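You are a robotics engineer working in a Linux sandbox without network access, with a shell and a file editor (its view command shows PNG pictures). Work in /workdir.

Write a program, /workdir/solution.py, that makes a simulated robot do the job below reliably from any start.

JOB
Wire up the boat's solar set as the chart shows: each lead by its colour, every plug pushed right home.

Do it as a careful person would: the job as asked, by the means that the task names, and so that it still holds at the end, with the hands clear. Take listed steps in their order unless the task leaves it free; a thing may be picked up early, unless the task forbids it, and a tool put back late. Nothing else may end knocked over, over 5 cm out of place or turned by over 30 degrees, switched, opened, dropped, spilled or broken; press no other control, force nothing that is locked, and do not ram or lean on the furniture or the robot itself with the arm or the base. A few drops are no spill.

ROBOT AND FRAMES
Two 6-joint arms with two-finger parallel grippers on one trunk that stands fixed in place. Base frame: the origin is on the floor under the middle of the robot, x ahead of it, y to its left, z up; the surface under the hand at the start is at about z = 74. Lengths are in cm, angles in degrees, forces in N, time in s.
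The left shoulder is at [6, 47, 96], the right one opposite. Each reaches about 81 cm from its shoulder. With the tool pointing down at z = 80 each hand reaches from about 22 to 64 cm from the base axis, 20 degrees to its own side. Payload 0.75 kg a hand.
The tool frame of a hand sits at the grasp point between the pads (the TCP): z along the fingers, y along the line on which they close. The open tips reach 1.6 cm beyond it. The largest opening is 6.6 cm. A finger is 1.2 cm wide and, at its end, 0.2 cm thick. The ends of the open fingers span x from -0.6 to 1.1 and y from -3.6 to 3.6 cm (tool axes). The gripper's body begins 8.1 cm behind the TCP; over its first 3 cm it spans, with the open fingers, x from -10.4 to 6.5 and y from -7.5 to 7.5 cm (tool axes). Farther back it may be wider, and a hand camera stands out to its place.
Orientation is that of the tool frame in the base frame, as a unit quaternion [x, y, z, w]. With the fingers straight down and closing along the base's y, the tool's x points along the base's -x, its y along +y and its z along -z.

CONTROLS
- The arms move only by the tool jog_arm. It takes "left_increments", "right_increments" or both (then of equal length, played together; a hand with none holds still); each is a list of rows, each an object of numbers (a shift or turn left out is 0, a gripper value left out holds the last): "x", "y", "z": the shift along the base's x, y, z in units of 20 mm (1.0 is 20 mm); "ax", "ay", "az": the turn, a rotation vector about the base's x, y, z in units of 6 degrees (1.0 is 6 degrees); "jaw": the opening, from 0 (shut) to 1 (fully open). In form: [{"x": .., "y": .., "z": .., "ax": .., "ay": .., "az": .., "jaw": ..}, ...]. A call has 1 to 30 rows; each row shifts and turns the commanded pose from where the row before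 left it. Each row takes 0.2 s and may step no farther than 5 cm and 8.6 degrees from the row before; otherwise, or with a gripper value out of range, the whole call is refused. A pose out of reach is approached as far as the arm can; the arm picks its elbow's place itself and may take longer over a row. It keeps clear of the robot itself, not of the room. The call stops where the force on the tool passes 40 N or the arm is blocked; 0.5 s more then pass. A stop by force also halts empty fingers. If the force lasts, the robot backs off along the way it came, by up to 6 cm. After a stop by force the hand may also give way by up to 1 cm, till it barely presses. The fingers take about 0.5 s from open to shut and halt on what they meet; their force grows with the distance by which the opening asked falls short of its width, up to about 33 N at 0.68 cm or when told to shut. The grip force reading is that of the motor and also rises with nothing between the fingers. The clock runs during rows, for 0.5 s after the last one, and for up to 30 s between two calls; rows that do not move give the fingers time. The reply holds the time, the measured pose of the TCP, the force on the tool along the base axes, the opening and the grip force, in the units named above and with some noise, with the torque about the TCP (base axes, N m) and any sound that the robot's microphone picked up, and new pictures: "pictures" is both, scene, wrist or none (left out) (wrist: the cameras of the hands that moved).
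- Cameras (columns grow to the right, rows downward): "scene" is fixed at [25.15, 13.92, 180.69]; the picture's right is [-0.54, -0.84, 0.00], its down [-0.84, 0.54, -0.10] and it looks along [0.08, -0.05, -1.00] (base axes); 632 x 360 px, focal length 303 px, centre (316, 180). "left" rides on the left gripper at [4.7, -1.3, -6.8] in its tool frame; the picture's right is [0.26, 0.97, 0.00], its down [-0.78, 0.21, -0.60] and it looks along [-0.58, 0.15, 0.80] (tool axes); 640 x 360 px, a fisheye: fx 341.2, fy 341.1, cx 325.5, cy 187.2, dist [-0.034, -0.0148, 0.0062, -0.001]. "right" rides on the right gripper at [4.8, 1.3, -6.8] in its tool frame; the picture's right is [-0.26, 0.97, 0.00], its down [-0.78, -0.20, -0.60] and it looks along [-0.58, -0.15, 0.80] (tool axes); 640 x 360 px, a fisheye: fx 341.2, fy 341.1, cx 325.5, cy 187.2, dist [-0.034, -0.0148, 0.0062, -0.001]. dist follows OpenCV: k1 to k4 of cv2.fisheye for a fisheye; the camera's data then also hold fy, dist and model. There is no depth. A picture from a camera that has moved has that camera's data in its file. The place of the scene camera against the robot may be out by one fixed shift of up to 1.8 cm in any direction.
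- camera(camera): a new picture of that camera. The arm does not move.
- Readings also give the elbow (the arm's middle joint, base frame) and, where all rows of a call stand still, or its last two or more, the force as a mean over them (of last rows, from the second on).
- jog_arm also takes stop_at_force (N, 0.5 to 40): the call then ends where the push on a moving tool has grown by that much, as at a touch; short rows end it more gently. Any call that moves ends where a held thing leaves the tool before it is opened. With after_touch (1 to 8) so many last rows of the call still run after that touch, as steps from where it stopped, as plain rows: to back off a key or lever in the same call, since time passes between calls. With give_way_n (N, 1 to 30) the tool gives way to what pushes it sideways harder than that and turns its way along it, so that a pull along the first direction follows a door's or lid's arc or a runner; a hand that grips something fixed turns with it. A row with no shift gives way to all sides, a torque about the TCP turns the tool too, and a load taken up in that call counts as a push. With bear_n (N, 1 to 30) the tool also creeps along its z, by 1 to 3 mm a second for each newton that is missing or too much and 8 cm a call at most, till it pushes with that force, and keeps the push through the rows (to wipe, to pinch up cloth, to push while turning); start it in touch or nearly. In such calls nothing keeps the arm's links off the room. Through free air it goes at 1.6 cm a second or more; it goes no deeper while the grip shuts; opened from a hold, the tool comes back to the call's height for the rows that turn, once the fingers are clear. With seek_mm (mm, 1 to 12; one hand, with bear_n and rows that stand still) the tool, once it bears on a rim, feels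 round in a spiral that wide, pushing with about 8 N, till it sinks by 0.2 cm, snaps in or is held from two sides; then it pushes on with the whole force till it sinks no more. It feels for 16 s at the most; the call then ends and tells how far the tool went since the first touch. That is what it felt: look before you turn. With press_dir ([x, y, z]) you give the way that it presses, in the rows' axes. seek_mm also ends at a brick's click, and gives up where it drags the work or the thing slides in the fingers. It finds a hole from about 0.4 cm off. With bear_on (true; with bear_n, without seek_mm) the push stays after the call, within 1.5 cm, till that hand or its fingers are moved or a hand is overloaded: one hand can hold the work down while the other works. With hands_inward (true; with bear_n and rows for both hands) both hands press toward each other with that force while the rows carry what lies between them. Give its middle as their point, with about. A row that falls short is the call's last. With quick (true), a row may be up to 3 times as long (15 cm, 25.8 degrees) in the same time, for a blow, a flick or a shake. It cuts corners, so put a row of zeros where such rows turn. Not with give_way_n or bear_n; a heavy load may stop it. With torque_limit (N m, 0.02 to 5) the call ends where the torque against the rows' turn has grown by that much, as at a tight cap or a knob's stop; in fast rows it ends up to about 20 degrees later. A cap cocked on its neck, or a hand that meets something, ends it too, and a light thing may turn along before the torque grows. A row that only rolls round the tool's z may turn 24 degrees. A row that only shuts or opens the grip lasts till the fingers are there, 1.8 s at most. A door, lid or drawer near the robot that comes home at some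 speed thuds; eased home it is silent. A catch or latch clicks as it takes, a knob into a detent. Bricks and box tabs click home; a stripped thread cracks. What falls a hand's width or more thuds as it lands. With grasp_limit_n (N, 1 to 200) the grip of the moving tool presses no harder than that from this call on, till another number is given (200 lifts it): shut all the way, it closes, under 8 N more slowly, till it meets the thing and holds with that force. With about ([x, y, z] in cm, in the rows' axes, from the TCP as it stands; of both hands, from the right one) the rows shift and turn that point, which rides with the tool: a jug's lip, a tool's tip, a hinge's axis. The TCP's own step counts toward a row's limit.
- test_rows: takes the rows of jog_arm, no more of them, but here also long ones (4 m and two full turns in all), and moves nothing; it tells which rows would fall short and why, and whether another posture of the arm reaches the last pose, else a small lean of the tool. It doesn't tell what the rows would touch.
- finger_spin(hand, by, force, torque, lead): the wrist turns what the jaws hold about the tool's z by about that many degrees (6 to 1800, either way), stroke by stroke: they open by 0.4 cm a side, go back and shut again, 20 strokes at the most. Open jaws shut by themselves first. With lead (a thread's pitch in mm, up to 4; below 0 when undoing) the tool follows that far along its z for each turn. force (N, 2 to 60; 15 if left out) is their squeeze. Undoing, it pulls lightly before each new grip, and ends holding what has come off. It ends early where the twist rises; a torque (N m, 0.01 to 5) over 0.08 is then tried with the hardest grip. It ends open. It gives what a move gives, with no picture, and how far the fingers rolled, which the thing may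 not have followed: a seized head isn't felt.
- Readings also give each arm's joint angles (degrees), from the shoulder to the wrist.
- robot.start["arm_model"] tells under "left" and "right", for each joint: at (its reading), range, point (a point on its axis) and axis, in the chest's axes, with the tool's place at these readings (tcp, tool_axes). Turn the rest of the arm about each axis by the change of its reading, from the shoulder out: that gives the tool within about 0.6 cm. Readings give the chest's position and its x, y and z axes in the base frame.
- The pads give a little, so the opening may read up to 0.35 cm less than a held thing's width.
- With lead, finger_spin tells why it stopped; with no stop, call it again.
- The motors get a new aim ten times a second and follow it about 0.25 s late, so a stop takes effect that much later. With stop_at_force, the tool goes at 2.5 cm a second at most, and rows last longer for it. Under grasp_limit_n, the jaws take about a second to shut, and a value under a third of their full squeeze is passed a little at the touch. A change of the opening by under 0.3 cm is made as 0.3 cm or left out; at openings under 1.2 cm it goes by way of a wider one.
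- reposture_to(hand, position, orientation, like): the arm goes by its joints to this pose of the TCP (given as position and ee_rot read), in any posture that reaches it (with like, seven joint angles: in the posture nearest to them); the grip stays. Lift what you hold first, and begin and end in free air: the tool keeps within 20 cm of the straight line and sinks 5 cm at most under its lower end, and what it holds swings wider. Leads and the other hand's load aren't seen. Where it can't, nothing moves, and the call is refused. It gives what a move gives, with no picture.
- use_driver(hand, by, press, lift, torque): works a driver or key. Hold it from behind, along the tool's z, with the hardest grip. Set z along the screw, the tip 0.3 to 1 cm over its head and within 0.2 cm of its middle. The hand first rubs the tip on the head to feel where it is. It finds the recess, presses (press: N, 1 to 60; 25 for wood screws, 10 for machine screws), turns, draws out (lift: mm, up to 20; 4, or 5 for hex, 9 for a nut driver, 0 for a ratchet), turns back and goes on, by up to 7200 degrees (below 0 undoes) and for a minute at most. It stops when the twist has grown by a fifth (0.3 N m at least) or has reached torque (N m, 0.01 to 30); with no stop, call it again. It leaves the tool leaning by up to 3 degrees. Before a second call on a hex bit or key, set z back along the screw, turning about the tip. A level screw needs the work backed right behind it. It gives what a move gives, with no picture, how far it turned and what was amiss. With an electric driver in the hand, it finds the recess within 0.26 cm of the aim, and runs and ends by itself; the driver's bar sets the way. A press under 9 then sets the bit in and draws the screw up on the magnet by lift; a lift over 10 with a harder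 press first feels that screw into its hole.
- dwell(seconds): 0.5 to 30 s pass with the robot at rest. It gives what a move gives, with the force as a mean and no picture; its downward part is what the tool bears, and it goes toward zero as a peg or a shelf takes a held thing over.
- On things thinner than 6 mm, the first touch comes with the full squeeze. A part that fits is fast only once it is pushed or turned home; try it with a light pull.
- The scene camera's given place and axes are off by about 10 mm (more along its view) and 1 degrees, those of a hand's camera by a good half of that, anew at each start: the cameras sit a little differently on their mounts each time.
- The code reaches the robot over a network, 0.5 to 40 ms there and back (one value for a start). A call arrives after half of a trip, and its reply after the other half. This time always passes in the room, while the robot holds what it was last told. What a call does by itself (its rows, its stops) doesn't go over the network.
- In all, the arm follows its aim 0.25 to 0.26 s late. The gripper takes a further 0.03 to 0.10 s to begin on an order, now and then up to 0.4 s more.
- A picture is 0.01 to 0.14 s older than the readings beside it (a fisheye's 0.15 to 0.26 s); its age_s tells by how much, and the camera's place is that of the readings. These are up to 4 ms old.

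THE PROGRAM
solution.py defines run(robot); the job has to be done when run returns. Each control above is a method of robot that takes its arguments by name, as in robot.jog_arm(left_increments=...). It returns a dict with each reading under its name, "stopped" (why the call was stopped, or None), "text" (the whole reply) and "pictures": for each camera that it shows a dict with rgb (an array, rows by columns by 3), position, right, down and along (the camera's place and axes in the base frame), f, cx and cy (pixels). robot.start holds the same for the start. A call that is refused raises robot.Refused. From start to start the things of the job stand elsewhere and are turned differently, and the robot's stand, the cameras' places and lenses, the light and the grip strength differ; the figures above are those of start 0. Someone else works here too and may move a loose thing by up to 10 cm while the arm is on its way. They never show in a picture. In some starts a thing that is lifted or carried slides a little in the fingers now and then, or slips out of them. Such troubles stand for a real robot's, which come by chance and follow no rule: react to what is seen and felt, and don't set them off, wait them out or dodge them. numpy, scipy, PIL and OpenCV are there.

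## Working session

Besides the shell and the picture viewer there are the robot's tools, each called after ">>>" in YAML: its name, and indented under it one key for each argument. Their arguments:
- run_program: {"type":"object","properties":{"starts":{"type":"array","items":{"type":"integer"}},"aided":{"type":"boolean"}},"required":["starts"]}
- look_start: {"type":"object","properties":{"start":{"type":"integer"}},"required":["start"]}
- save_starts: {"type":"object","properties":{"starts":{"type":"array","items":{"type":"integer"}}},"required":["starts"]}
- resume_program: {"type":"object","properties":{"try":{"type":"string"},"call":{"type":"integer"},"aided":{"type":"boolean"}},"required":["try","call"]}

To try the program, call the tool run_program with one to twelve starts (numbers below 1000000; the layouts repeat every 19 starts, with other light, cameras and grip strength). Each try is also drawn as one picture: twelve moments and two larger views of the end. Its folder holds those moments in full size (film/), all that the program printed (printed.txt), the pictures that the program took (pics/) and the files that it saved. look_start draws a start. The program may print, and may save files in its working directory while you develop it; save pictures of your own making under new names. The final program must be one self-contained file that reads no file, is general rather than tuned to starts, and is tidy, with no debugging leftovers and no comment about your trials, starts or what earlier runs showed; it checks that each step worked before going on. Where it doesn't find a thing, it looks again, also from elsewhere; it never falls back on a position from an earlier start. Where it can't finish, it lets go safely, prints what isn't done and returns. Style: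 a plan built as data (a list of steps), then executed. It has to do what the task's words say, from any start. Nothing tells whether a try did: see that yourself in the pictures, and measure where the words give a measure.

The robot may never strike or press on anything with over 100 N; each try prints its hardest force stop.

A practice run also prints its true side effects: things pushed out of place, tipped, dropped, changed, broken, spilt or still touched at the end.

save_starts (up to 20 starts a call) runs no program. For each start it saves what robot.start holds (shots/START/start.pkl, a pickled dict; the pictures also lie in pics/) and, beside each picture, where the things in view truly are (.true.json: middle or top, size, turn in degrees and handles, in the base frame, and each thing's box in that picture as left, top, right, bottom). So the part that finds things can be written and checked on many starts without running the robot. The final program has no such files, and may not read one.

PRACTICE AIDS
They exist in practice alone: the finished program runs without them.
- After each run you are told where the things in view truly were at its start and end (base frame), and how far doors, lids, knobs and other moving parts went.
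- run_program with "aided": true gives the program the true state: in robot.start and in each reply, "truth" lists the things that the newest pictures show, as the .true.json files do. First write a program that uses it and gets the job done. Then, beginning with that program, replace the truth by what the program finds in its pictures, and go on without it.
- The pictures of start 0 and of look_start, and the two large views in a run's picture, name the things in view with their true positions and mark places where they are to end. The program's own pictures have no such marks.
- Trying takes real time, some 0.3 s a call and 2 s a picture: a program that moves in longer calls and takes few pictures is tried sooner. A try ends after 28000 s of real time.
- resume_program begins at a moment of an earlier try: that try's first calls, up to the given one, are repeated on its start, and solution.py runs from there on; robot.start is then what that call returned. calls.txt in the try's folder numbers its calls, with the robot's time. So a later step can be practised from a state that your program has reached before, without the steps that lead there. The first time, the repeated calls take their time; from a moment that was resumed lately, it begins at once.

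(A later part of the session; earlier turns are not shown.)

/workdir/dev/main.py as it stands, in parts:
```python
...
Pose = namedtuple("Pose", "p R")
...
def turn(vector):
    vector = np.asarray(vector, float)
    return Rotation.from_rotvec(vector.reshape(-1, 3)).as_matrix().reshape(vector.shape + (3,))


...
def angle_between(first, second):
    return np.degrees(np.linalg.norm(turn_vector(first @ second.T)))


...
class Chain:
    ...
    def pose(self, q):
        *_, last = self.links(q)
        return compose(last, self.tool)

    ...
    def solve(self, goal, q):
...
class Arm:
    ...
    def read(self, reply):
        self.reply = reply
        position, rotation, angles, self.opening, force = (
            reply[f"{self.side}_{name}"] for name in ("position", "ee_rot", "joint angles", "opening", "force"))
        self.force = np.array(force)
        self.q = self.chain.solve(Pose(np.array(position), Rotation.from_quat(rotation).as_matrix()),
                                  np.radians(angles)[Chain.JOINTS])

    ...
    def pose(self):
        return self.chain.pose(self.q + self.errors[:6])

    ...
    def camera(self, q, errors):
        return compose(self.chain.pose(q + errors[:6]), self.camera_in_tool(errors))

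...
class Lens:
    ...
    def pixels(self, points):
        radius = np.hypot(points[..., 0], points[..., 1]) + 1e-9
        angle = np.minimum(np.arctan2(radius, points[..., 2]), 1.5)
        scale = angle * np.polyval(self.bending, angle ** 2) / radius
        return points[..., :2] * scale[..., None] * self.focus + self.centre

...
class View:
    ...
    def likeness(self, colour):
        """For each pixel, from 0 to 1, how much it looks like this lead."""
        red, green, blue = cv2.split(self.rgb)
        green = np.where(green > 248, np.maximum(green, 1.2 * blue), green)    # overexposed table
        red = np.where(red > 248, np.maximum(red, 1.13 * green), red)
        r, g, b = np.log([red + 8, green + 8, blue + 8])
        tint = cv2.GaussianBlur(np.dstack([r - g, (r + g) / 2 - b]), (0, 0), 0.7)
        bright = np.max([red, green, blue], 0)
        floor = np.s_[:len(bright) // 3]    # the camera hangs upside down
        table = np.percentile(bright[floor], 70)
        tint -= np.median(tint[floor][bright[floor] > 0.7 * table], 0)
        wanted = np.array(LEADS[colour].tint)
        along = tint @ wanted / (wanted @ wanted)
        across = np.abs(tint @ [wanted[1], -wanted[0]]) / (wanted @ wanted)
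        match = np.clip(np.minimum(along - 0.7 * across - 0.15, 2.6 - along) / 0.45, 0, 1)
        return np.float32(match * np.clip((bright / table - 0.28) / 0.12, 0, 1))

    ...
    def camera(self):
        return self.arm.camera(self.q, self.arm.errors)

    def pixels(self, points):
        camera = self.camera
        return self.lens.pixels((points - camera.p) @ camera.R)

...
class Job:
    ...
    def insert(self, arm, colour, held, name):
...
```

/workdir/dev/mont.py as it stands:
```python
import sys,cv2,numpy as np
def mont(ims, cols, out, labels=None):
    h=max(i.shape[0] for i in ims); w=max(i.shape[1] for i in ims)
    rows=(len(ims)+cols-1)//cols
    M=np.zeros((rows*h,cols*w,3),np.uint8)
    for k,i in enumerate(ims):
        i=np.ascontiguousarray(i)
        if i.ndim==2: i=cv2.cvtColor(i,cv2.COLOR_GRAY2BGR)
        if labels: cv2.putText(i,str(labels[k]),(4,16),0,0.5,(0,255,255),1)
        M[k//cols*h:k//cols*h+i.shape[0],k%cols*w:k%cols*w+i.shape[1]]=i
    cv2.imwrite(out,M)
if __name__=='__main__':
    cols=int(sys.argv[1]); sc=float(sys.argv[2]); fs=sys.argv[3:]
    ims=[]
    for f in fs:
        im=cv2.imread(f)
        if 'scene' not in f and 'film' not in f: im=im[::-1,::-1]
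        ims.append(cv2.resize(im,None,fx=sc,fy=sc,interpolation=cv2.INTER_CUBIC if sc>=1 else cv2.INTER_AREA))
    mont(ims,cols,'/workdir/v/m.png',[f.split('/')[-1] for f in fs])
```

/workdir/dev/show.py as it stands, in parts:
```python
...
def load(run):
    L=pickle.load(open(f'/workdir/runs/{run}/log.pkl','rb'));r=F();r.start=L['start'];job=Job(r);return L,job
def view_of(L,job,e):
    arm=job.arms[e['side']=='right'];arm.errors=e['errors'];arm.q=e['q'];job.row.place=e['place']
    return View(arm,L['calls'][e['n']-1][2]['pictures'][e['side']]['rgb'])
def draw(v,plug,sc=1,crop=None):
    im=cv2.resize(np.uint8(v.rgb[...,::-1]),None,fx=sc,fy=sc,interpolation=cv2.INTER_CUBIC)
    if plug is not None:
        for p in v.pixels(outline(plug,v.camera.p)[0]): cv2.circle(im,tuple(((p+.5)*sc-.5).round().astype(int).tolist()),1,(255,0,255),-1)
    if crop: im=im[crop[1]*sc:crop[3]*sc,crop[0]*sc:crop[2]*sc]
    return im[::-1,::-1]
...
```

View /workdir/runs/009_start9/film.png

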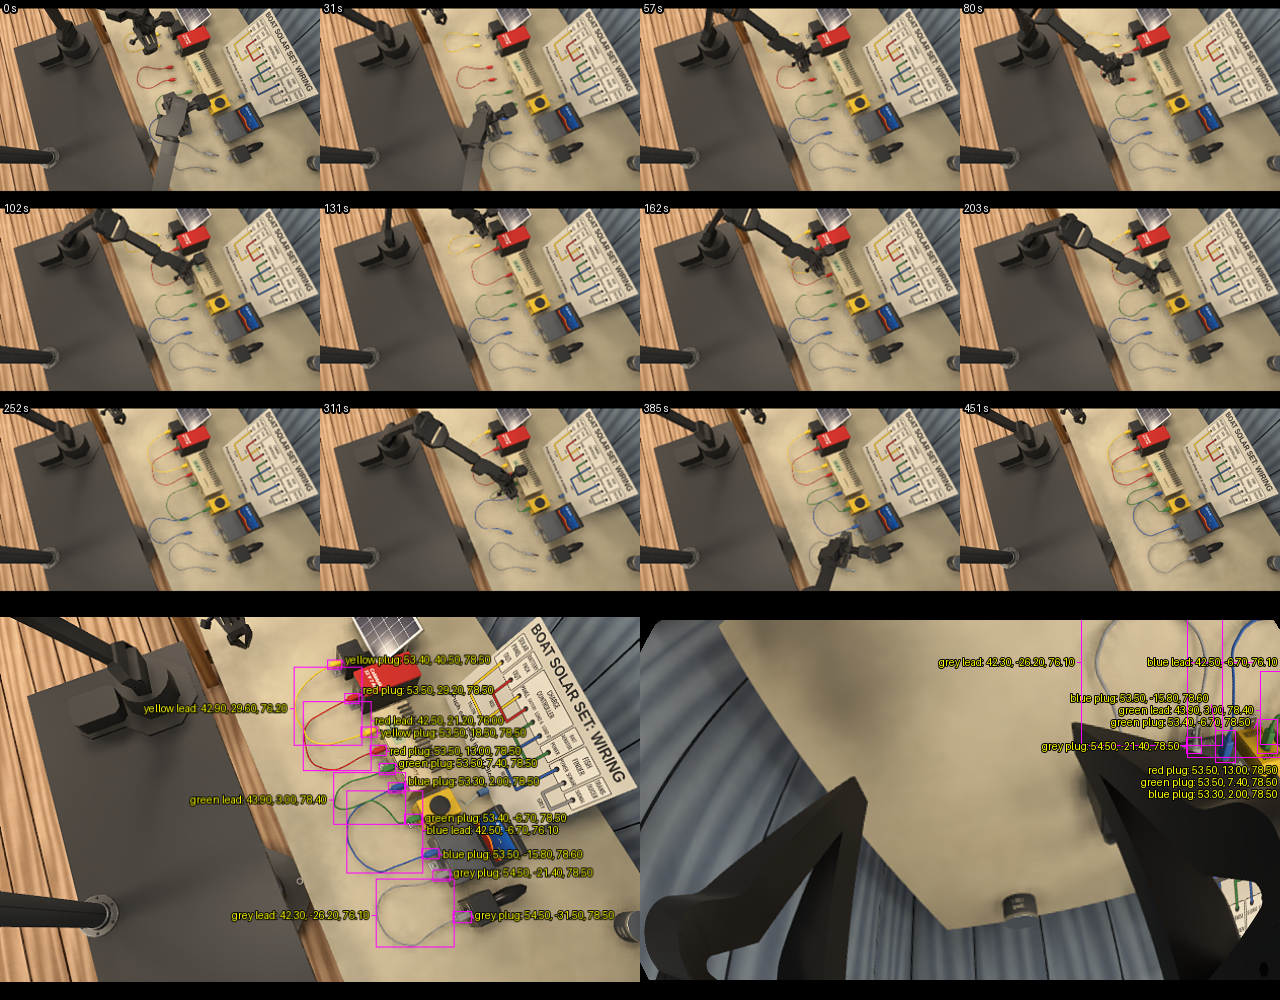

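```bash
cd /workdir && for r in 009_start0 009_start9; do grep -E "SNAP" runs/$r/notes.txt | cut -c1-130; done; sed -n '/ 230 hover/,/ 262 /p' runs/009_start9/notes.txt | cut -c1-210; grep -E " (down|shut) " runs/009_start9/notes.txt | cut -c1-100
```

```text
  54 push [ 0.02 -0.02 -0.01] [-0.1  0.1 -0.3] f [-13.4   0.   -3. ] op 1.39 16 SNAP
  88 push [ 0.06  0.   -0.1 ] [0.1 0.1 0.1] f [-23.5   3.3  -1.8] op 1.39 20 SNAP
  120 push [ 0.05  0.01 -0.03] [-0.1  0.1 -0.3] f [-13.8  -1.   -3.1] op 1.39 16 SNAP
  173 push [ 0.03  0.01 -0.05] [ 0.2 -0.2 -0.6] f [-16.7   0.   -6.3] op 1.39 20 SNAP
  206 push [ 0.12 -0.   -0.12] [ 0.4 -0.3 -0.5] f [-17.2  -0.6  -5. ] op 1.39 20 SNAP
  241 push [ 0.16 -0.02 -0.16] [-0.3 -0.1  0.3] f [-14.7  -3.1  -2.1] op 1.39 16 SNAP
  298 push [ 0.   -0.   -0.08] [-0.1  0.2 -0.5] f [-18.    5.7  -1.3] op 1.39 16 SNAP
  331 push [ 0.14 -0.04 -0.04] [-0.1 -0.   0.2] f [-16.3  -1.9  -3.9] op 1.39 16 SNAP
  371 push [ 0.25 -0.03 -0.11] [-0.2 -0.5  0.5] f [-20.2  -0.5  -8.4] op 1.39 28 SNAP
  411 push [ 0.24 -0.02 -0.12] [ 0.   0.3 -0.3] f [-23.3   0.3  -6.4] op 1.39 24 SNAP
  55 push [ 0.13  0.   -0.06] [ 0.2  0.  -0.3] f [-14.3   0.3  -3.4] op 1.39 16 SNAP
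  89 push [ 0.17 -0.02 -0.1 ] [ 0.  -0.4  0.1] f [-17.7   0.4  -5.2] op 1.39 20 SNAP
  120 push [ 0.15  0.08 -0.02] [0.4 0.4 0.1] f [-16.3  -0.4   0.4] op 1.39 12 SNAP
  154 push [ 0.1   0.03 -0.09] [ 0.3  0.  -0.2] f [-23.    2.8  -2.8] op 1.39 20 SNAP
  187 push [ 0.15  0.03 -0.11] [ 0.7 -0.  -0.4] f [-16.2   2.5  -3.7] op 1.39 16 SNAP
  221 push [ 0.14 -0.02 -0.05] [-0.4 -0.3  0.8] f [-18.   -2.5  -1.6] op 1.39 16 SNAP
  301 push [ 0.08  0.07 -0.15] [ 1.6 -0.3 -1.7] f [-4.5  4.6  6.9] op 1.39 28 SNAP
  336 push [ 0.09 -0.   -0.02] [-0.4  0.1  0.1] f [-21.   -4.3  -0.8] op 1.39 16 SNAP
  373 push [ 0.11  0.01 -0.02] [-0.2 -0.2  0.1] f [-24.7  -4.2   1.2] op 1.39 20 SNAP
  410 push [ 0.19 -0.06 -0.11] [ 0.1 -0.4  0.3] f [-24.7  -3.4  -1.1] op 1.39 20 SNAP
  230 hover l sup 0.60 err [ 0.37  0.06 -0.08] yaw 1 tilt 0 (true [42.4, -6.2, 74.7] -13 0)
  233 near l sup 0.56 err [ 0.76  0.09 -0.34] yaw -0 tilt 0 (true [42.4, -6.2, 74.7] -13 0)
  236 down [ 0.1  -0.31  0.48] [-0.9 -0.4 -0.2] f [-0.5 -0.4  1.3] op 3.19 
  237 shut [ 0.14 -0.34  0.49] [-1.  -0.5 -0.4] f [ 0.5 -1.7  4.3] op 1.39 
  242 held l sup 0.82 err [ 0.44 -0.06 -0.51] yaw -1 tilt -12 (true [49.7, 2.1, 78.7] -1 0) [1.36 0.19 1.91] [-0.2 11.6  2.5]
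  242 ring controller LOAD B False [0. 0. 0.] aside 0.39 ang 11.8 roll -20 stretch 52.5
  244 held l sup 0.78 err [ 0.46 -0.07 -0.58] yaw 0 tilt -24 (true [50.2, 2.0, 78.7] -3 12) [1.54 0.16 1.9 ] [-0.  24.3  4. ]
  244 ring controller LOAD B False [0. 0. 0.] aside 0.31 ang 12.2 roll -20 stretch 50.7
  246 held l sup 0.76 err [ 0.56 -0.06 -0.19] yaw 9 tilt -11 (true [50.2, 2.1, 79.4] -4 24) [1.39 0.13 1.7 ] [ 0.1 10.9  4.2]
  246 ring controller LOAD B False [0. 0. 0.] aside 0.72 ang 14.1 roll -20 stretch 49.0
  250 mouth [-0.14 -0.05 -0.12] [ 0.1 -0.   0.3] f [-4.4  4.2  1.5] op 1.39 
  251 push [-0.95  0.02 -0.01] [-0.2 -0.1 -0. ] f [-5.9  4.4  1.8] op 1.39 0 
  252 push [-0.85 -0.11 -0.03] [-0.3 -0.  -0.3] f [-5.3  3.9  1.3] op 1.39 0 
  253 push [-0.73 -0.04 -0.11] [-0.1  0.  -0.5] f [-10.1   4.7   2.5] op 1.39 4 
  254 push [-0.72 -0.06 -0.11] [-0.1  0.1 -0.5] f [-15.3   5.1   2.7] op 1.39 8 
  255 push [-0.71 -0.08 -0.12] [-0.   0.1 -0.6] f [-18.4   5.1   4.2] op 1.39 12 
  256 push [-0.7  -0.09 -0.12] [ 0.1  0.1 -0.8] f [-23.    5.1   3. ] op 1.39 16 
  257 push [-0.66 -0.13 -0.11] [ 0.1  0.  -0.5] f [-26.7   5.6   2.9] op 1.39 20 
   !! call 258 stopped in row 2 (left hand): the arm was blocked; the commanded pose is now the measured one []
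  258 push [-0.83 -0.05 -0.19] [ 0.5  0.1 -0.5] f [-4.6  4.4  0. ] op 1.39 24 
   !! call 259 stopped in row 4 (left hand): the arm was blocked; the commanded pose is now the measured one []
  259 push [-0.77 -0.2  -0.05] [ 0.8  0.2 -0.8] f [-3.5  2.8  0.5] op 1.39 28 
   !! call 260 stopped in row 4 (left hand): the arm was blocked; the commanded pose is now the measured one []
  260 push [-0.76 -0.25 -0.03] [ 0.6  0.1 -1. ] f [-3.8  2.8 -0.4] op 1.39 32 
  263 held l sup 0.80 err [ 0.4  -0.05 -0.14] yaw 6 tilt -0 (true [50.2, 1.9, 79.3] -4 11) [1.31 0.09 1.55] [1.3 0.  2.4]
  263 ring controller LOAD B False [0. 0. 0.] aside 0.75 ang 11.1 roll -20 stretch 50.4
  265 held l sup 0.78 err [ 0.51 -0.08 -0.23] yaw 4 tilt 3 (true [50.1, 2.0, 78.4] -2 0) [1.27 0.13 1.67] [ 1.1 -3.7  2.8]
  265 ring controller LOAD B True [-0.   -0.03 -0.03] aside 0.27 ang 3.7 roll -20 stretch 52.5
  267 held l sup 0.78 err [ 0.44 -0.09 -0.23] yaw 3 tilt 2 (true [50.0, 1.8, 78.7] -3 -3) [1.29 0.12 1.62] [ 0.9 -2.7  3.2]
  267 ring controller LOAD B True [-0.   -0.05 -0.03] aside 0.08 ang 1.2 roll -20 stretch 53.3
  271 mouth [-0.05 -0.13  0.15] [ 0.1  0.2 -0.1] f [-6.5  4.3  0.5] op 1.39 
  272 push [-0.88 -0.14 -0.06] [-0.3 -0.1 -0.1] f [-2.9  1.9  1. ] op 1.39 0 
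  273 push [-0.79 -0.17 -0.2 ] [-0.   0.1 -0.2] f [-8.6  5.4  1.1] op 1.39 0 
  274 push [-0.77 -0.19 -0.18] [ 0.3  0.1 -0.6] f [-13.    6.2   1. ] op 1.39 4 
  275 push [-0.77 -0.2  -0.18] [ 0.2  0.1 -0.5] f [-13.    3.9   0.8] op 1.39 8 
  276 push [-0.76 -0.22 -0.19] [ 0.3  0.1 -0.6] f [-21.1   6.5   0.8] op 1.39 12 
  277 push [-0.74 -0.24 -0.2 ] [ 0.2  0.1 -0.6] f [-17.6   1.4   1.1] op 1.39 16 
  278 push [-0.73 -0.25 -0.21] [ 0.3  0.1 -0.7] f [-26.4   5.8   1.8] op 1.39 20 
   !! call 279 stopped in row 2 (left hand): the arm was blocked; the commanded pose is now the measured one []
  279 push [-0.79 -0.29 -0.17] [ 0.5 -0.1 -1. ] f [ 0.9 -1.3 -0.4] op 1.39 24 
   !! call 280 stopped in row 4 (left hand): the arm was blocked; the commanded pose is now the measured one []
  280 push [-0.82 -0.47 -0.15] [ 0.  -0.3 -1. ] f [ 2.4 -3.  -0.5] op 1.39 28 
   !! call 281 stopped in row 5 (left hand): the arm was blocked; the commanded pose is now the measured one []
  281 push [-0.79 -0.44 -0.23] [ 0.6 -1.  -1.6] f [ 0.4 -0.3 -0.2] op 1.39 32 
  284 held l sup 0.84 err [ 0.44 -0.05 -0.22] yaw 2 tilt 1 (true [50.1, 1.8, 79.0] -3 -1) [1.27 0.11 1.64] [ 1.2 -2.1  1.9]
  284 ring controller LOAD B True [-0.   -0.01 -0.01] aside 0.32 ang 1.1 roll -20 stretch 53.0
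  288 mouth [-0.19 -0.04  0.02] [-0.1  0.1 -0.2] f [-6.6  4.5  0.5] op 1.39 
  289 push [-1.02 -0.1  -0.04] [ 0.3 -0.1 -0.3] f [-7.2  3.9 -0.2] op 1.39 0 
  290 push [-0.86 -0.09 -0.1 ] [ 0.2 -0.1 -0.2] f [-7.5  4.7  1.1] op 1.39 0 
  291 push [-0.74 -0.14 -0.22] [ 0.3 -0.1 -0.2] f [-6.6  5.   0.9] op 1.39 0 
  292 push [-0.73 -0.14 -0.23] [ 0.4 -0.  -0.3] f [-9.5  6.   2.2] op 1.39 0 
  293 push [-0.72 -0.15 -0.23] [ 0.5  0.  -0.6] f [-11.3   4.4   1.4] op 1.39 4 
  294 push [-0.71 -0.16 -0.23] [ 0.5  0.  -0.6] f [-11.8   2.4   2.5] op 1.39 8 
  295 push [-0.67 -0.14 -0.24] [ 0.5 -0.1 -0.5] f [-19.4   6.    4. ] op 1.39 12 
  296 push [-0.32  0.06 -0.13] [ 0.4 -0.3 -0.4] f [-18.6   1.5  -1. ] op 1.39 16 
  297 push [-0.02  0.02 -0.13] [ 0.7 -0.2 -0.4] f [-23.1   6.6   1. ] op 1.39 16 
  298 push [ 0.03  0.01 -0.13] [ 0.9 -0.  -0.7] f [-28.   10.5   2.6] op 1.39 16 
  299 push [ 0.05 -0.01 -0.15] [ 0.8  0.1 -0.5] f [-30.    7.4   3.1] op 1.39 20 
   !! call 300 stopped in row 2 (left hand): the arm was blocked; the commanded pose is now the measured one []
  300 push [ 0.03  0.06 -0.14] [ 1.2 -0.2 -1. ] f [-4.3  3.6  6.4] op 1.39 24 
   !! call 301 stopped in row 4 (left hand): the arm was blocked; the commanded pose is now the measured one ['heard: snap']
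  301 push [ 0.08  0.07 -0.15] [ 1.6 -0.3 -1.7] f [-4.5  4.6  6.9] op 1.39 28 SNAP
  305 seated l sup 0.74 err [ 0.36 -0.02 -0.06] yaw 0 tilt 0 (true [53.3, 2.0, 78.5] -3 -1) [-0.09  0.15 -0.03]
== 306 606s connect ['blue', 'fish finder POWER']
  312 hover r sup 0.98 err [ 0.3  -0.03 -0.05] yaw -0 tilt -1 (true [41.2, -12.9, 74.7] -43 0)
  315 near r sup 0.90 err [ 0.32 -0.08 -0.09] yaw -0 tilt 0 (true [41.2, -12.9, 74.7] -43 0)
  318 down [-0.02  0.12  0.01] [0.4 0.  0.1] f [-2.4 -2.8  1.1] op 3.19 
  319 shut [ 0.03  0.08 -0.01] [ 0.3 -0.1 -0.3] f [-3.1 -4.4  1.8] op 1.39 
  324 held r sup 0.84 err [ 0.35 -0.07 -0.08] yaw -0 tilt 2 (true [50.0, -15.7, 78.5] 0 0) [ 0.54 -0.05  1.24] [ 0.4 -2.1 -0.1]
  324 ring fish finder POWER True [-0.   -0.    0.03] aside 0.10 ang 2.2 roll 0 stretch 47.6
  328 mouth [-0.06  0.05  0.09] [0.2 0.1 0.1] f [-5.1 -3.7  1.2] op 1.39 
  329 push [-0.87 -0.04  0.07] [-0.3  0.2 -0. ] f [-4.4 -4.1  0.9] op 1.39 0 
  330 push [-0.7   0.    0.03] [-0.4  0.3 -0.4] f [-8.2 -4.4  2.9] op 1.39 0 
  331 push [-0.62  0.   -0.  ] [-0.4  0.4 -0.4] f [-9.3 -6.7  3.8] op 1.39 0 
  332 push [-0.56 -0.01  0.04] [-0.5  0.4 -0.2] f [-12.8  -6.3   3.7] op 1.39 4 
  333 push [-0.43 -0.01  0.03] [-0.5  0.5  0.1] f [-15.1  -5.1   2. ] op 1.39 8 
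  334 push [-0.32  0.    0.04] [-0.4  0.5  0.1] f [-17.3  -7.1   3.9] op 1.39 8 
  335 push [-0.27  0.01  0.04] [-0.3  0.4 -0.1] f [-19.7  -4.6   3. ] op 1.39 12 
  336 push [ 0.09 -0.   -0.02] [-0.4  0.1  0.1] f [-21.   -4.3  -0.8] op 1.39 16 SNAP
  340 seated r sup 0.98 err [ 0.21 -0.04 -0.08] yaw 0 tilt 2 (true [53.5, -15.8, 78.6] 0 -2) [-0.01  0.01  0.01]
== 341 676s connect ['grey', 'fish finder SONAR']
  344 hover r sup 0.94 err [ 0.3  -0.07 -0.04] yaw 0 tilt -1 (true [46.7, -26.5, 74.7] -35 0)
  347 near r sup 0.92 err [0.19 0.02 0.06] yaw -1 tilt -2 (true [46.7, -26.5, 74.7] -35 0)
  350 down [-0.09  0.07 -0.01] [-0.   0.2 -0.1] f [-3.1 -1.2  1.3] op 3.19 
  351 shut [0.07 0.14 0.02] [ 0.4 -0.3 -0.4] f [-1.   0.   1.4] op 1.39 
  355 held r sup 0.80 err [ 0.29 -0.1  -0.01] yaw -0 tilt 1 (true [49.2, -21.4, 78.3] 0 0) [ 0.4  -0.05  1.34] [-0.1 -0.8 -0. ]
  355 ring fish finder SONAR True [-0.   -0.01 -0.  ] aside 0.21 ang 0.6 roll 0 stretch 42.5
  359 mouth [-0.    0.04 -0.06] [-0.1 -0.3  0.2] f [-4.2 -2.8  1.3] op 1.39 
  360 push [-2.96  0.01 -0.03] [ 0.1  0.1 -0.1] f [-3.2 -2.7 -0.2] op 1.39 0 
  361 push [-2.75  0.07  0.04] [-0.   0.1 -0.2] f [-5.1 -2.3  0.9] op 1.39 0 
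  362 push [-2.71  0.09  0.02] [-0.1  0.2 -0.2] f [-6.7 -3.6  2.8] op 1.39 0 
  363 push [-2.33 -0.06  0.06] [ 0.1 -0.2 -0. ] f [-4.  -1.8 -1.4] op 1.39 4 
  364 push [-1.93 -0.03  0.03] [ 0.2 -0.3 -0.2] f [-5.8 -2.4  0.5] op 1.39 4 
  365 push [-1.81  0.    0.05] [ 0.1 -0.  -0.1] f [-9.6 -4.5  2.3] op 1.39 4 
  366 push [-1.76  0.01  0.06] [ 0.1  0.1 -0.1] f [-10.9  -3.9   2.5] op 1.39 4 
  367 push [-1.44 -0.02  0.04] [-0.1 -0.2  0.2] f [-8.8 -1.7 -1.2] op 1.39 8 
  368 push [-1.13 -0.03  0.05] [ 0.1 -0.2 -0. ] f [-12.4  -3.8   1. ] op 1.39 8 
  369 push [-1.09 -0.02  0.06] [-0.1  0.2 -0.1] f [-16.6  -4.4   1.8] op 1.39 8 
  370 push [-1.02  0.01  0.05] [-0.3  0.3 -0.1] f [-22.2  -5.    4.5] op 1.39 12 
  371 push [-0.94  0.01  0.02] [-0.4  0.4 -0.1] f [-24.4  -5.2   5. ] op 1.39 16 
  372 push [-0.27 -0.01 -0.  ] [ 0.1 -0.2  0.1] f [-14.6   0.1  -4.1] op 1.39 20 
  373 push [ 0.11  0.01 -0.02] [-0.2 -0.2  0.1] f [-24.7  -4.2   1.2] op 1.39 20 SNAP
  377 seated r sup 0.62 err [ 0.42 -0.02  0.08] yaw 1 tilt 4 (true [54.5, -21.4, 78.5] 0 0) [0.21 0.02 0.04]
== 378 743s connect ['grey', 'transducer SIGNAL']
  381 hover r sup 0.92 err [ 0.21 -0.04  0.05] yaw -0 tilt 1 (true [42.6, -32.4, 74.7] -34 0)
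  384 near r sup 0.90 err [ 0.2  -0.02  0.03] yaw -1 tilt -1 (true [42.6, -32.4, 74.7] -34 0)
  387 down [ 0.07 -0.02  0.05] [-0.1  0.  -0.3] f [-2.4 -1.8  0.6] op 3.19 
  388 shut [ 0.16 -0.03  0.02] [ 0.2 -0.  -0.1] f [-1.7 -1.1  0.9] op 1.39 
  393 held r sup 0.76 err [ 0.35 -0.07 -0.  ] yaw -1 tilt 2 (true [49.2, -31.6, 78.3] 0 0) [ 0.53 -0.06  1.32] [ 0.2 -2.   0. ]
  393 ring transducer SIGNAL True [-0.   -0.    0.05] aside 0.29 ang 2.3 roll 0 stretch 37.4
  397 mouth [-0.07 -0.07  0.06] [-0.1 -0.1  0. ] f [-2.7 -1.5  1.6] op 1.39 
  398 push [-2.88  0.   -0.01] [-0.2 -0.2 -0. ] f [-4.1 -1.7  1.1] op 1.39 0 
  399 push [-2.69  0.1  -0.05] [-0.2 -0.2 -0.1] f [-8.5 -2.4  4.3] op 1.39 0 
  400 push [-2.67  0.09 -0.04] [-0.3 -0.  -0.1] f [-12.3  -3.6   7.3] op 1.39 0 
  401 push [-2.1  -0.07  0.02] [ 0.1 -0.4  0.1] f [-4.4  0.2 -0.5] op 1.39 4 
  402 push [-1.74 -0.02  0.02] [ 0.1 -0.1 -0.3] f [-10.9  -2.9   1.5] op 1.39 4 
  403 push [-1.27 -0.04  0.  ] [ 0.2 -0.3 -0.2] f [-9.8 -2.3  2.9] op 1.39 4 
  404 push [-1.07 -0.01 -0.01] [-0.   0.2 -0.2] f [-17.6  -3.5   6. ] op 1.39 4 
  405 push [-1.05  0.   -0.02] [-0.1  0.3 -0.2] f [-17.9  -4.3   7.3] op 1.39 4 
  406 push [-0.99  0.   -0.04] [-0.3  0.4 -0.1] f [-18.8  -3.    6. ] op 1.39 8 
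  407 push [-0.92 -0.02 -0.05] [-0.2  0.3 -0.1] f [-20.4  -3.3   4. ] op 1.39 12 
  408 push [-0.82  0.   -0.05] [-0.3  0.3 -0. ] f [-24.1  -3.    4.6] op 1.39 16 
  409 push [-0.19 -0.03 -0.09] [ 0.1 -0.5  0.1] f [-14.1   0.2  -4.8] op 1.39 20 
  410 push [ 0.19 -0.06 -0.11] [ 0.1 -0.4  0.3] f [-24.7  -3.4  -1.1] op 1.39 20 SNAP
  414 seated r sup 0.64 err [ 0.42 -0.04  0.13] yaw 1 tilt 4 (true [54.5, -31.5, 78.5] 0 0) [ 0.23 -0.    0.04]
== 415 809s clear []
  37 down [ 0.03  0.04 -0.04] [0.  0.1 0. ] f [-3.2  2.3  1.9] op 3.19 
  38 shut [ 0.15  0.06 -0.03] [-0.1 -0.2  0.2] f [-3.6  2.1  2.2] op 1.41 
  69 down [ 0.09 -0.01  0.  ] [-0.1 -0.   0.1] f [-3.7  3.4  1.8] op 3.19 
  70 shut [ 0.1  -0.    0.01] [-0.2  0.3  0.1] f [-4.2  2.9  1.8] op 1.39 
  103 down [-0.   -0.08  0.05] [-0.1  0.1  0.2] f [-2.2  0.1  3.5] op 3.19 
  104 shut [ 0.09 -0.17  0.07] [ 0.2  0.  -0.3] f [-3.   0.5  0.8] op 1.39 
  134 down [ 0.02 -0.06 -0.07] [-0.2 -0.1  0.2] f [-2.8  1.2  2.1] op 3.19 
  135 shut [ 0.05 -0.13 -0.13] [-0.3  0.1  0.2] f [-3.5  1.   1.6] op 1.39 
  168 down [ 0.06  0.04 -0.04] [0.1 0.3 0.5] f [-6.2  5.4  2.1] op 3.19 
  169 shut [ 0.03 -0.18 -0.05] [-0.4  0.4  0.1] f [-1.   1.9  0.4] op 1.39 
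  202 down [-0.04 -0.05 -0.05] [-0.3  0.  -0.1] f [-6.5 -9.1  1.8] op 3.19 
  203 shut [ 0.01 -0.1   0.02] [-0.4  0.  -0.2] f [-6.1 -8.   1.5] op 1.39 
  236 down [ 0.1  -0.31  0.48] [-0.9 -0.4 -0.2] f [-0.5 -0.4  1.3] op 3.19 
  237 shut [ 0.14 -0.34  0.49] [-1.  -0.5 -0.4] f [ 0.5 -1.7  4.3] op 1.39 
  318 down [-0.02  0.12  0.01] [0.4 0.  0.1] f [-2.4 -2.8  1.1] op 3.19 
  319 shut [ 0.03  0.08 -0.01] [ 0.3 -0.1 -0.3] f [-3.1 -4.4  1.8] op 1.39 
  350 down [-0.09  0.07 -0.01] [-0.   0.2 -0.1] f [-3.1 -1.2  1.3] op 3.19 
  351 shut [0.07 0.14 0.02] [ 0.4 -0.3 -0.4] f [-1.   0.   1.4] op 1.39 
  387 down [ 0.07 -0.02  0.05] [-0.1  0.  -0.3] f [-2.4 -1.8  0.6] op 3.19 
  388 shut [ 0.16 -0.03  0.02] [ 0.2 -0.  -0.1] f [-1.7 -1.1  0.9] op 1.39 
```

```bash
cd /workdir && cat > dev/blk.py <<'E'
import sys
sys.path.insert(0,'/workdir/dev')
from show import *
np.set_printoptions(suppress=True,linewidth=200,precision=1)
for run in ('009_start9','009_start0'):
  L,job=load(run)
  cmd={a.side:a.chain.pose(a.q) for a in job.arms};A={a.side:a for a in job.arms};out=[]
  for n,(name,kw,r) in enumerate(L['calls'],1):
    if name!='jog_arm': continue
    side=[s for s in A if s+'_increments' in kw][0];a=A[side];c=cmd[side];before=a.q
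    for w in kw[side+'_increments']:
        c=Pose(c.p+2*np.array([w[k] for k in 'xyz']),turn(np.radians(6*np.array([w[k] for k in('ax','ay','az')])))@c.R)
    a.read(r);q=a.chain.solve(c,a.q);m=a.chain.pose(a.q)
    if r['stopped']: m=a.chain.pose(before)
    d=np.linalg.norm(c.p-m.p)
    if d>5.5: print(run,n,side,'d %.1f'%d,'ang %.1f'%angle_between(c.R,m.R),np.degrees(q-(before if r['stopped'] else a.q)),r['stopped'] is not None)
    cmd[side]=a.chain.pose(a.q) if r['stopped'] or 'out of reach' in r['text'] else c
print(L['calls'][129][2]['text'])
E
python3 dev/blk.py
```

```text
009_start9 89 left d 5.9 ang 5.2 [-4.6 -0.1 -3.6 -1.8  0.7 -0.2] False
009_start9 187 left d 5.7 ang 4.9 [-4.4 -0.2 -3.  -1.4  0.3 -0.3] False
009_start9 221 right d 5.7 ang 5.4 [-4.5  0.5 -3.3 -1.8  0.4  0.6] False
009_start9 256 left d 6.8 ang 5.5 [-5.5 -0.2 -3.1  0.4  0.8 -1.4] False
009_start9 257 left d 8.2 ang 6.4 [-6.8 -0.4 -3.1  0.6  0.5 -2.1] False
009_start9 258 left d 9.7 ang 7.5 [-8.  -0.4 -3.5  0.4  0.5 -2.2] True
009_start9 259 left d 11.0 ang 8.8 [-9.2 -0.6 -3.6 -0.2  0.1 -1.8] True
009_start9 260 left d 12.6 ang 10.2 [-10.5  -0.8  -3.2  -1.3  -0.7  -0.6] True
009_start9 276 left d 5.6 ang 4.4 [-4.5 -0.1 -0.8 -1.2 -1.1 -0.4] False
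009_start9 277 left d 7.1 ang 5.7 [-5.7 -0.2 -1.1 -1.8 -1.2 -0.3] False
009_start9 278 left d 8.6 ang 7.0 [-7.  -0.4 -1.2 -2.  -1.5 -0.3] False
009_start9 279 left d 10.1 ang 8.3 [-8.2 -0.5 -1.5 -2.3 -1.8 -0.3] True
009_start9 280 left d 11.6 ang 9.7 [-9.4 -0.6 -1.6 -2.5 -2.1 -0.2] True
009_start9 281 left d 13.3 ang 10.8 [-10.7  -0.7  -2.   -3.1  -1.7  -0.1] True
009_start9 295 left d 5.5 ang 4.5 [-4.5  0.1 -1.2 -1.  -1.  -0.2] False
009_start9 296 left d 6.6 ang 5.6 [-5.4  0.  -1.3 -1.4 -1.1  0. ] False
009_start9 297 left d 6.7 ang 5.7 [-5.5 -0.1 -1.1 -1.3 -1.5 -0.1] False
009_start9 298 left d 6.9 ang 6.0 [-5.6  0.2 -1.5 -1.3 -1.6  0. ] False
009_start9 299 left d 8.5 ang 7.2 [-6.9  0.  -1.6 -1.7 -1.9 -0.2] False
009_start9 300 left d 10.0 ang 8.4 [-8.1 -0.  -2.  -2.  -2.1 -0.3] True
009_start9 301 left d 11.5 ang 10.1 [-9.3 -0.  -2.5 -2.2 -2.2  0.3] True
009_start0 137 left d 18.3 ang 16.4 [ 19.   14.1 -39.9  64.9  33.4 -34.9] False
009_start0 206 left d 6.3 ang 5.5 [-5.6 -1.3 -0.7 -1.4 -0.5 -0. ] False
009_start0 298 left d 6.1 ang 5.0 [-5.1 -1.1 -0.7 -1.2 -0.5 -0.2] False
time: 143.2
left_position: [35.47, 33.74, 78.65]
left_ee_rot: [0.114, 0.968, -0.045, 0.22]
left_force: [-0.5, 1.2, 0.6]
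left_torque: [-0.01, 0.04, -0.03]
left_opening: 3.17
left_grip_force: 0.0
left_joint angles: [26.5, 11.6, 0.0, 145.3, -124.3, 4.4, 136.5]
left_elbow: [16.59, 41.7, 124.19]
left hand out of reach, approached as far as the arm can: row 1 (row 1: the arm can't take that pose from this posture; short by 0.8 cm and 1.0 degrees)
right_position: [32.33, -43.4, 99.25]
right_ee_rot: [0.022, 0.995, 0.038, 0.091]
right_force: [-0.1, 0.4, -0.4]
right_torque: [0.02, 0.02, 0.02]
right_opening: 6.59
right_grip_force: 0.0
right_joint angles: [5.5, -23.2, 0.0, 126.9, 3.3, 65.6, 6.9]
right_elbow: [-0.32, -47.6, 125.88]
left joints allow a turn about the tool's z of: [320.0, -40.0]
chest position: [-0.01, -0.0, 96.01]
chest axes: [[1.0, 0.0, 0.0], [0.0, 1.0, 0.0], [0.0, 0.0, 1.0]]
```

```bash
cd /workdir && sed -n '299,300p' runs/009_start9/calls.txt | cut -c1-200; cat > solution.py <<'E'
def run(robot):
    def show(t,r): print(t,r['time'],r['left_position'],r['left_force'],r['left_opening'],r['stopped'],[x for x in r['text'].split('\n') if ':' not in x or 'heard' in x or 'bear' in x or 'push' in x])
    show('start',robot.start)
    show('bear',robot.jog_arm(left_increments=[{'x':0}]*10,bear_n=28,press_dir=[1,0,0]))
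    show('still',robot.jog_arm(left_increments=[{'x':0}]*3))
    show('back',robot.jog_arm(left_increments=[{'x':-0.1}]*1+[{'x':0}]*3))
    r=robot.camera(camera='left');print([t for t in r['truth'] if t['name']=='blue plug'])
E
```

```text
299 324.4 s jog_arm
300 325.6 s jog_arm
```

>>> resume_program:
  try: "009_start9"
  call: 299
  aided: true

```text
start 9: the program ran to its end; ended at 328 s after 4 calls; force stops 1, the hardest at 40 N; side effects: board blue lead a is still touched; board green lead is still touched; picture: runs/011_start9/film.png
truly, at the start (base frame, cm): yellow lead middle [35.9, 44.3, 74.3]; yellow plug middle [47.9, 44.0, 74.7], turned -109.0 degrees; yellow plug middle [45.6, 37.2, 74.7], turned -109.0 degrees; red lead middle [34.9, 21.5, 74.3]; red plug middle [46.9, 22.4, 74.7], turned -103.0 degrees; red plug middle [45.2, 15.4, 74.7], turned -103.0 degrees; green lead middle [38.4, 3.5, 74.3]; green plug middle [50.2, 5.7, 74.7], turned -97.0 degrees; green plug middle [49.3, -1.4, 74.7], turned -97.0 degrees; blue lead middle [30.4, -7.0, 74.3]; blue plug middle [42.4, -6.2, 74.7], turned -103.0 degrees; blue plug middle [40.7, -13.2, 74.7], turned -103.0 degrees; grey lead middle [34.4, -22.4, 74.3]; grey plug middle [46.7, -26.5, 74.7], turned -125.0 degrees; grey plug middle [42.6, -32.4, 74.7], turned -125.0 degrees
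truly, at the end (base frame, cm): yellow lead middle [42.9, 29.6, 76.2]; yellow plug middle [53.4, 40.5, 78.5], turned -90.0 degrees; yellow plug middle [53.5, 18.5, 78.5], turned -90.0 degrees; red lead middle [42.5, 21.2, 76.0]; red plug middle [53.5, 29.2, 78.5], turned -90.0 degrees; red plug middle [53.5, 13.0, 78.5], turned -90.0 degrees; green lead middle [48.7, 3.4, 81.0]; green plug middle [53.5, 7.4, 78.5], turned -91.0 degrees; green plug middle [53.5, -6.7, 78.5], turned -93.0 degrees; blue lead middle [37.6, -0.3, 75.2]; blue plug middle [53.3, 2.0, 78.6], turned -93.0 degrees; blue plug middle [41.2, -12.9, 74.7], turned -133.0 degrees; grey lead middle [34.4, -22.4, 74.3]; grey plug middle [46.7, -26.5, 74.7], turned -125.0 degrees; grey plug middle [42.6, -32.4, 74.7], turned -125.0 degrees; wiring chart middle [85.7, 0.0, 87.3], turned -95.0 degrees
start 324.4 [54.34, 3.1, 79.93] [-31.3, 6.6, 2.6] 1.39 None []
bear 325.5 [54.33, 3.16, 79.95] [-1.9, 2.7, 5.9] 1.39 stopped in row 3 (left hand): the force on the tool passed its limit at 40 N (the readings are from after the stop); the commanded pose is now the measured one ['heard: snap']
still 326.6 [54.32, 3.16, 79.95] [-2.0, 1.6, 4.9] 1.39 None []
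back 327.9 [54.31, 3.17, 79.95] [-0.9, 0.8, 4.0] 1.39 None []
[{'name': 'blue plug', 'centre': [53.3, 2.0, 78.6], 'size': [1.5, 1.5, 5.0], 'yaw': -93.0, 'tilt': 88, 'foot_top_z': [77.5, 79.6]}, {'name': 'blue plug', 'centre': [41.2, -12.9, 74.7], 'size': [1.5, 1.5, 5.0], 'yaw': -133.0, 'tilt': 90, 'foot_top_z': [74.0, 75.5]}]
```

```bash
cd /workdir && cat > solution.py <<'E'
def run(robot):
    def show(t,r): print(t,r['time'],r['left_position'],r['left_force'],r['left_opening'],r['stopped'],[x for x in r['text'].split('\n') if ':' not in x or 'heard' in x or 'bear' in x or 'push' in x])
    for n in (3,6):
        show('bear%d'%n,robot.jog_arm(left_increments=[{'x':0}]*8,bear_n=n,press_dir=[1,0,0]))
        show('still',robot.jog_arm(left_increments=[{'x':0}]*3))
    show('back',robot.jog_arm(left_increments=[{'x':-0.1}]*1+[{'x':0}]*3))
E
```

```text
(no output)
```

>>> resume_program:
  try: "009_start9"
  call: 299

```text
start 9: the program ran to its end; ended at 332 s after 5 calls; force stops 0; side effects: board blue lead a is still touched; board green lead is still touched; picture: runs/012_start9/film.png
truly, at the start (base frame, cm): yellow lead middle [35.9, 44.3, 74.3]; yellow plug middle [47.9, 44.0, 74.7], turned -109.0 degrees; yellow plug middle [45.6, 37.2, 74.7], turned -109.0 degrees; red lead middle [34.9, 21.5, 74.3]; red plug middle [46.9, 22.4, 74.7], turned -103.0 degrees; red plug middle [45.2, 15.4, 74.7], turned -103.0 degrees; green lead middle [38.4, 3.5, 74.3]; green plug middle [50.2, 5.7, 74.7], turned -97.0 degrees; green plug middle [49.3, -1.4, 74.7], turned -97.0 degrees; blue lead middle [30.4, -7.0, 74.3]; blue plug middle [42.4, -6.2, 74.7], turned -103.0 degrees; blue plug middle [40.7, -13.2, 74.7], turned -103.0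 degrees; grey lead middle [34.4, -22.4, 74.3]; grey plug middle [46.7, -26.5, 74.7], turned -125.0 degrees; grey plug middle [42.6, -32.4, 74.7], turned -125.0 degrees
truly, at the end (base frame, cm): yellow lead middle [42.9, 29.6, 76.2]; yellow plug middle [53.4, 40.5, 78.5], turned -90.0 degrees; yellow plug middle [53.5, 18.5, 78.5], turned -90.0 degrees; red lead middle [42.5, 21.2, 76.0]; red plug middle [53.5, 29.2, 78.5], turned -90.0 degrees; red plug middle [53.5, 13.0, 78.5], turned -90.0 degrees; green lead middle [48.7, 3.4, 81.0]; green plug middle [53.5, 7.4, 78.5], turned -91.0 degrees; green plug middle [53.5, -6.7, 78.5], turned -93.0 degrees; blue lead middle [37.6, -0.3, 75.1]; blue plug middle [53.3, 2.0, 78.5], turned -93.0 degrees; blue plug middle [41.2, -12.9, 74.7], turned -133.0 degrees; grey lead middle [34.4, -22.4, 74.3]; grey plug middle [46.7, -26.5, 74.7], turned -125.0 degrees; grey plug middle [42.6, -32.4, 74.7], turned -125.0 degrees; wiring chart middle [85.7, 0.0, 87.3], turned -95.0 degrees
bear3 326.6 [54.32, 3.16, 79.91] [-19.2, 0.5, -4.2] 1.39 None ['heard: snap']
still 327.7 [54.32, 3.16, 79.91] [-20.0, -0.3, -3.7] 1.39 None []
bear6 329.8 [54.32, 3.17, 79.9] [-17.2, -3.0, -3.0] 1.39 None []
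still 331.0 [54.32, 3.17, 79.91] [-16.5, -3.0, -3.6] 1.39 None []
back 332.3 [54.32, 3.17, 79.9] [-9.7, -8.7, -3.4] 1.39 None []
```

```bash
cd /workdir && python3 - <<'E'
import re
s=open('dev/main.py').read()
s=s.replace('''        return np.float32(match * np.clip((bright / table - 0.28) / 0.12, 0, 1))''','''        darkest = 0.28 if colour == "grey" else 0.1    # shadows and the fingers are tinted grey too
        return np.float32(match * np.clip((bright / table - darkest) / 0.12, 0, 1))''')
open('dev/main.py','w').write(s)
E
cat > dev/t_held.py <<'E'
import sys
sys.path.insert(0,'/workdir/dev')
from show import *
np.set_printoptions(suppress=True,linewidth=200,precision=2)
ims=[]
for run in sys.argv[1:]:
  L,job=load(run);seen=set()
  for e in L['ev']:
    if e['tag']!='held' or e['colour'] in seen: continue
    seen.add(e['colour']);v=view_of(L,job,e);lk=v.likeness(e['colour'])
    c=v.pixels(e['plug'][0]).astype(int);crop=(c[0]-80,max(c[1]-80,0),c[0]+80,max(c[1]-80,0)+160)
    a=draw(v,Pose(*e['plug']),2,crop);b=cv2.resize(np.uint8(255*lk[crop[1]:crop[3],crop[0]:crop[2]])[::-1,::-1],None,fx=2,fy=2)
    ims.append(np.vstack([a,cv2.cvtColor(b,cv2.COLOR_GRAY2BGR)]))
mont(ims,5,'v/m.png')
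E
python3 dev/t_held.py 009_start0 009_start9
```

```text
(no output)
```

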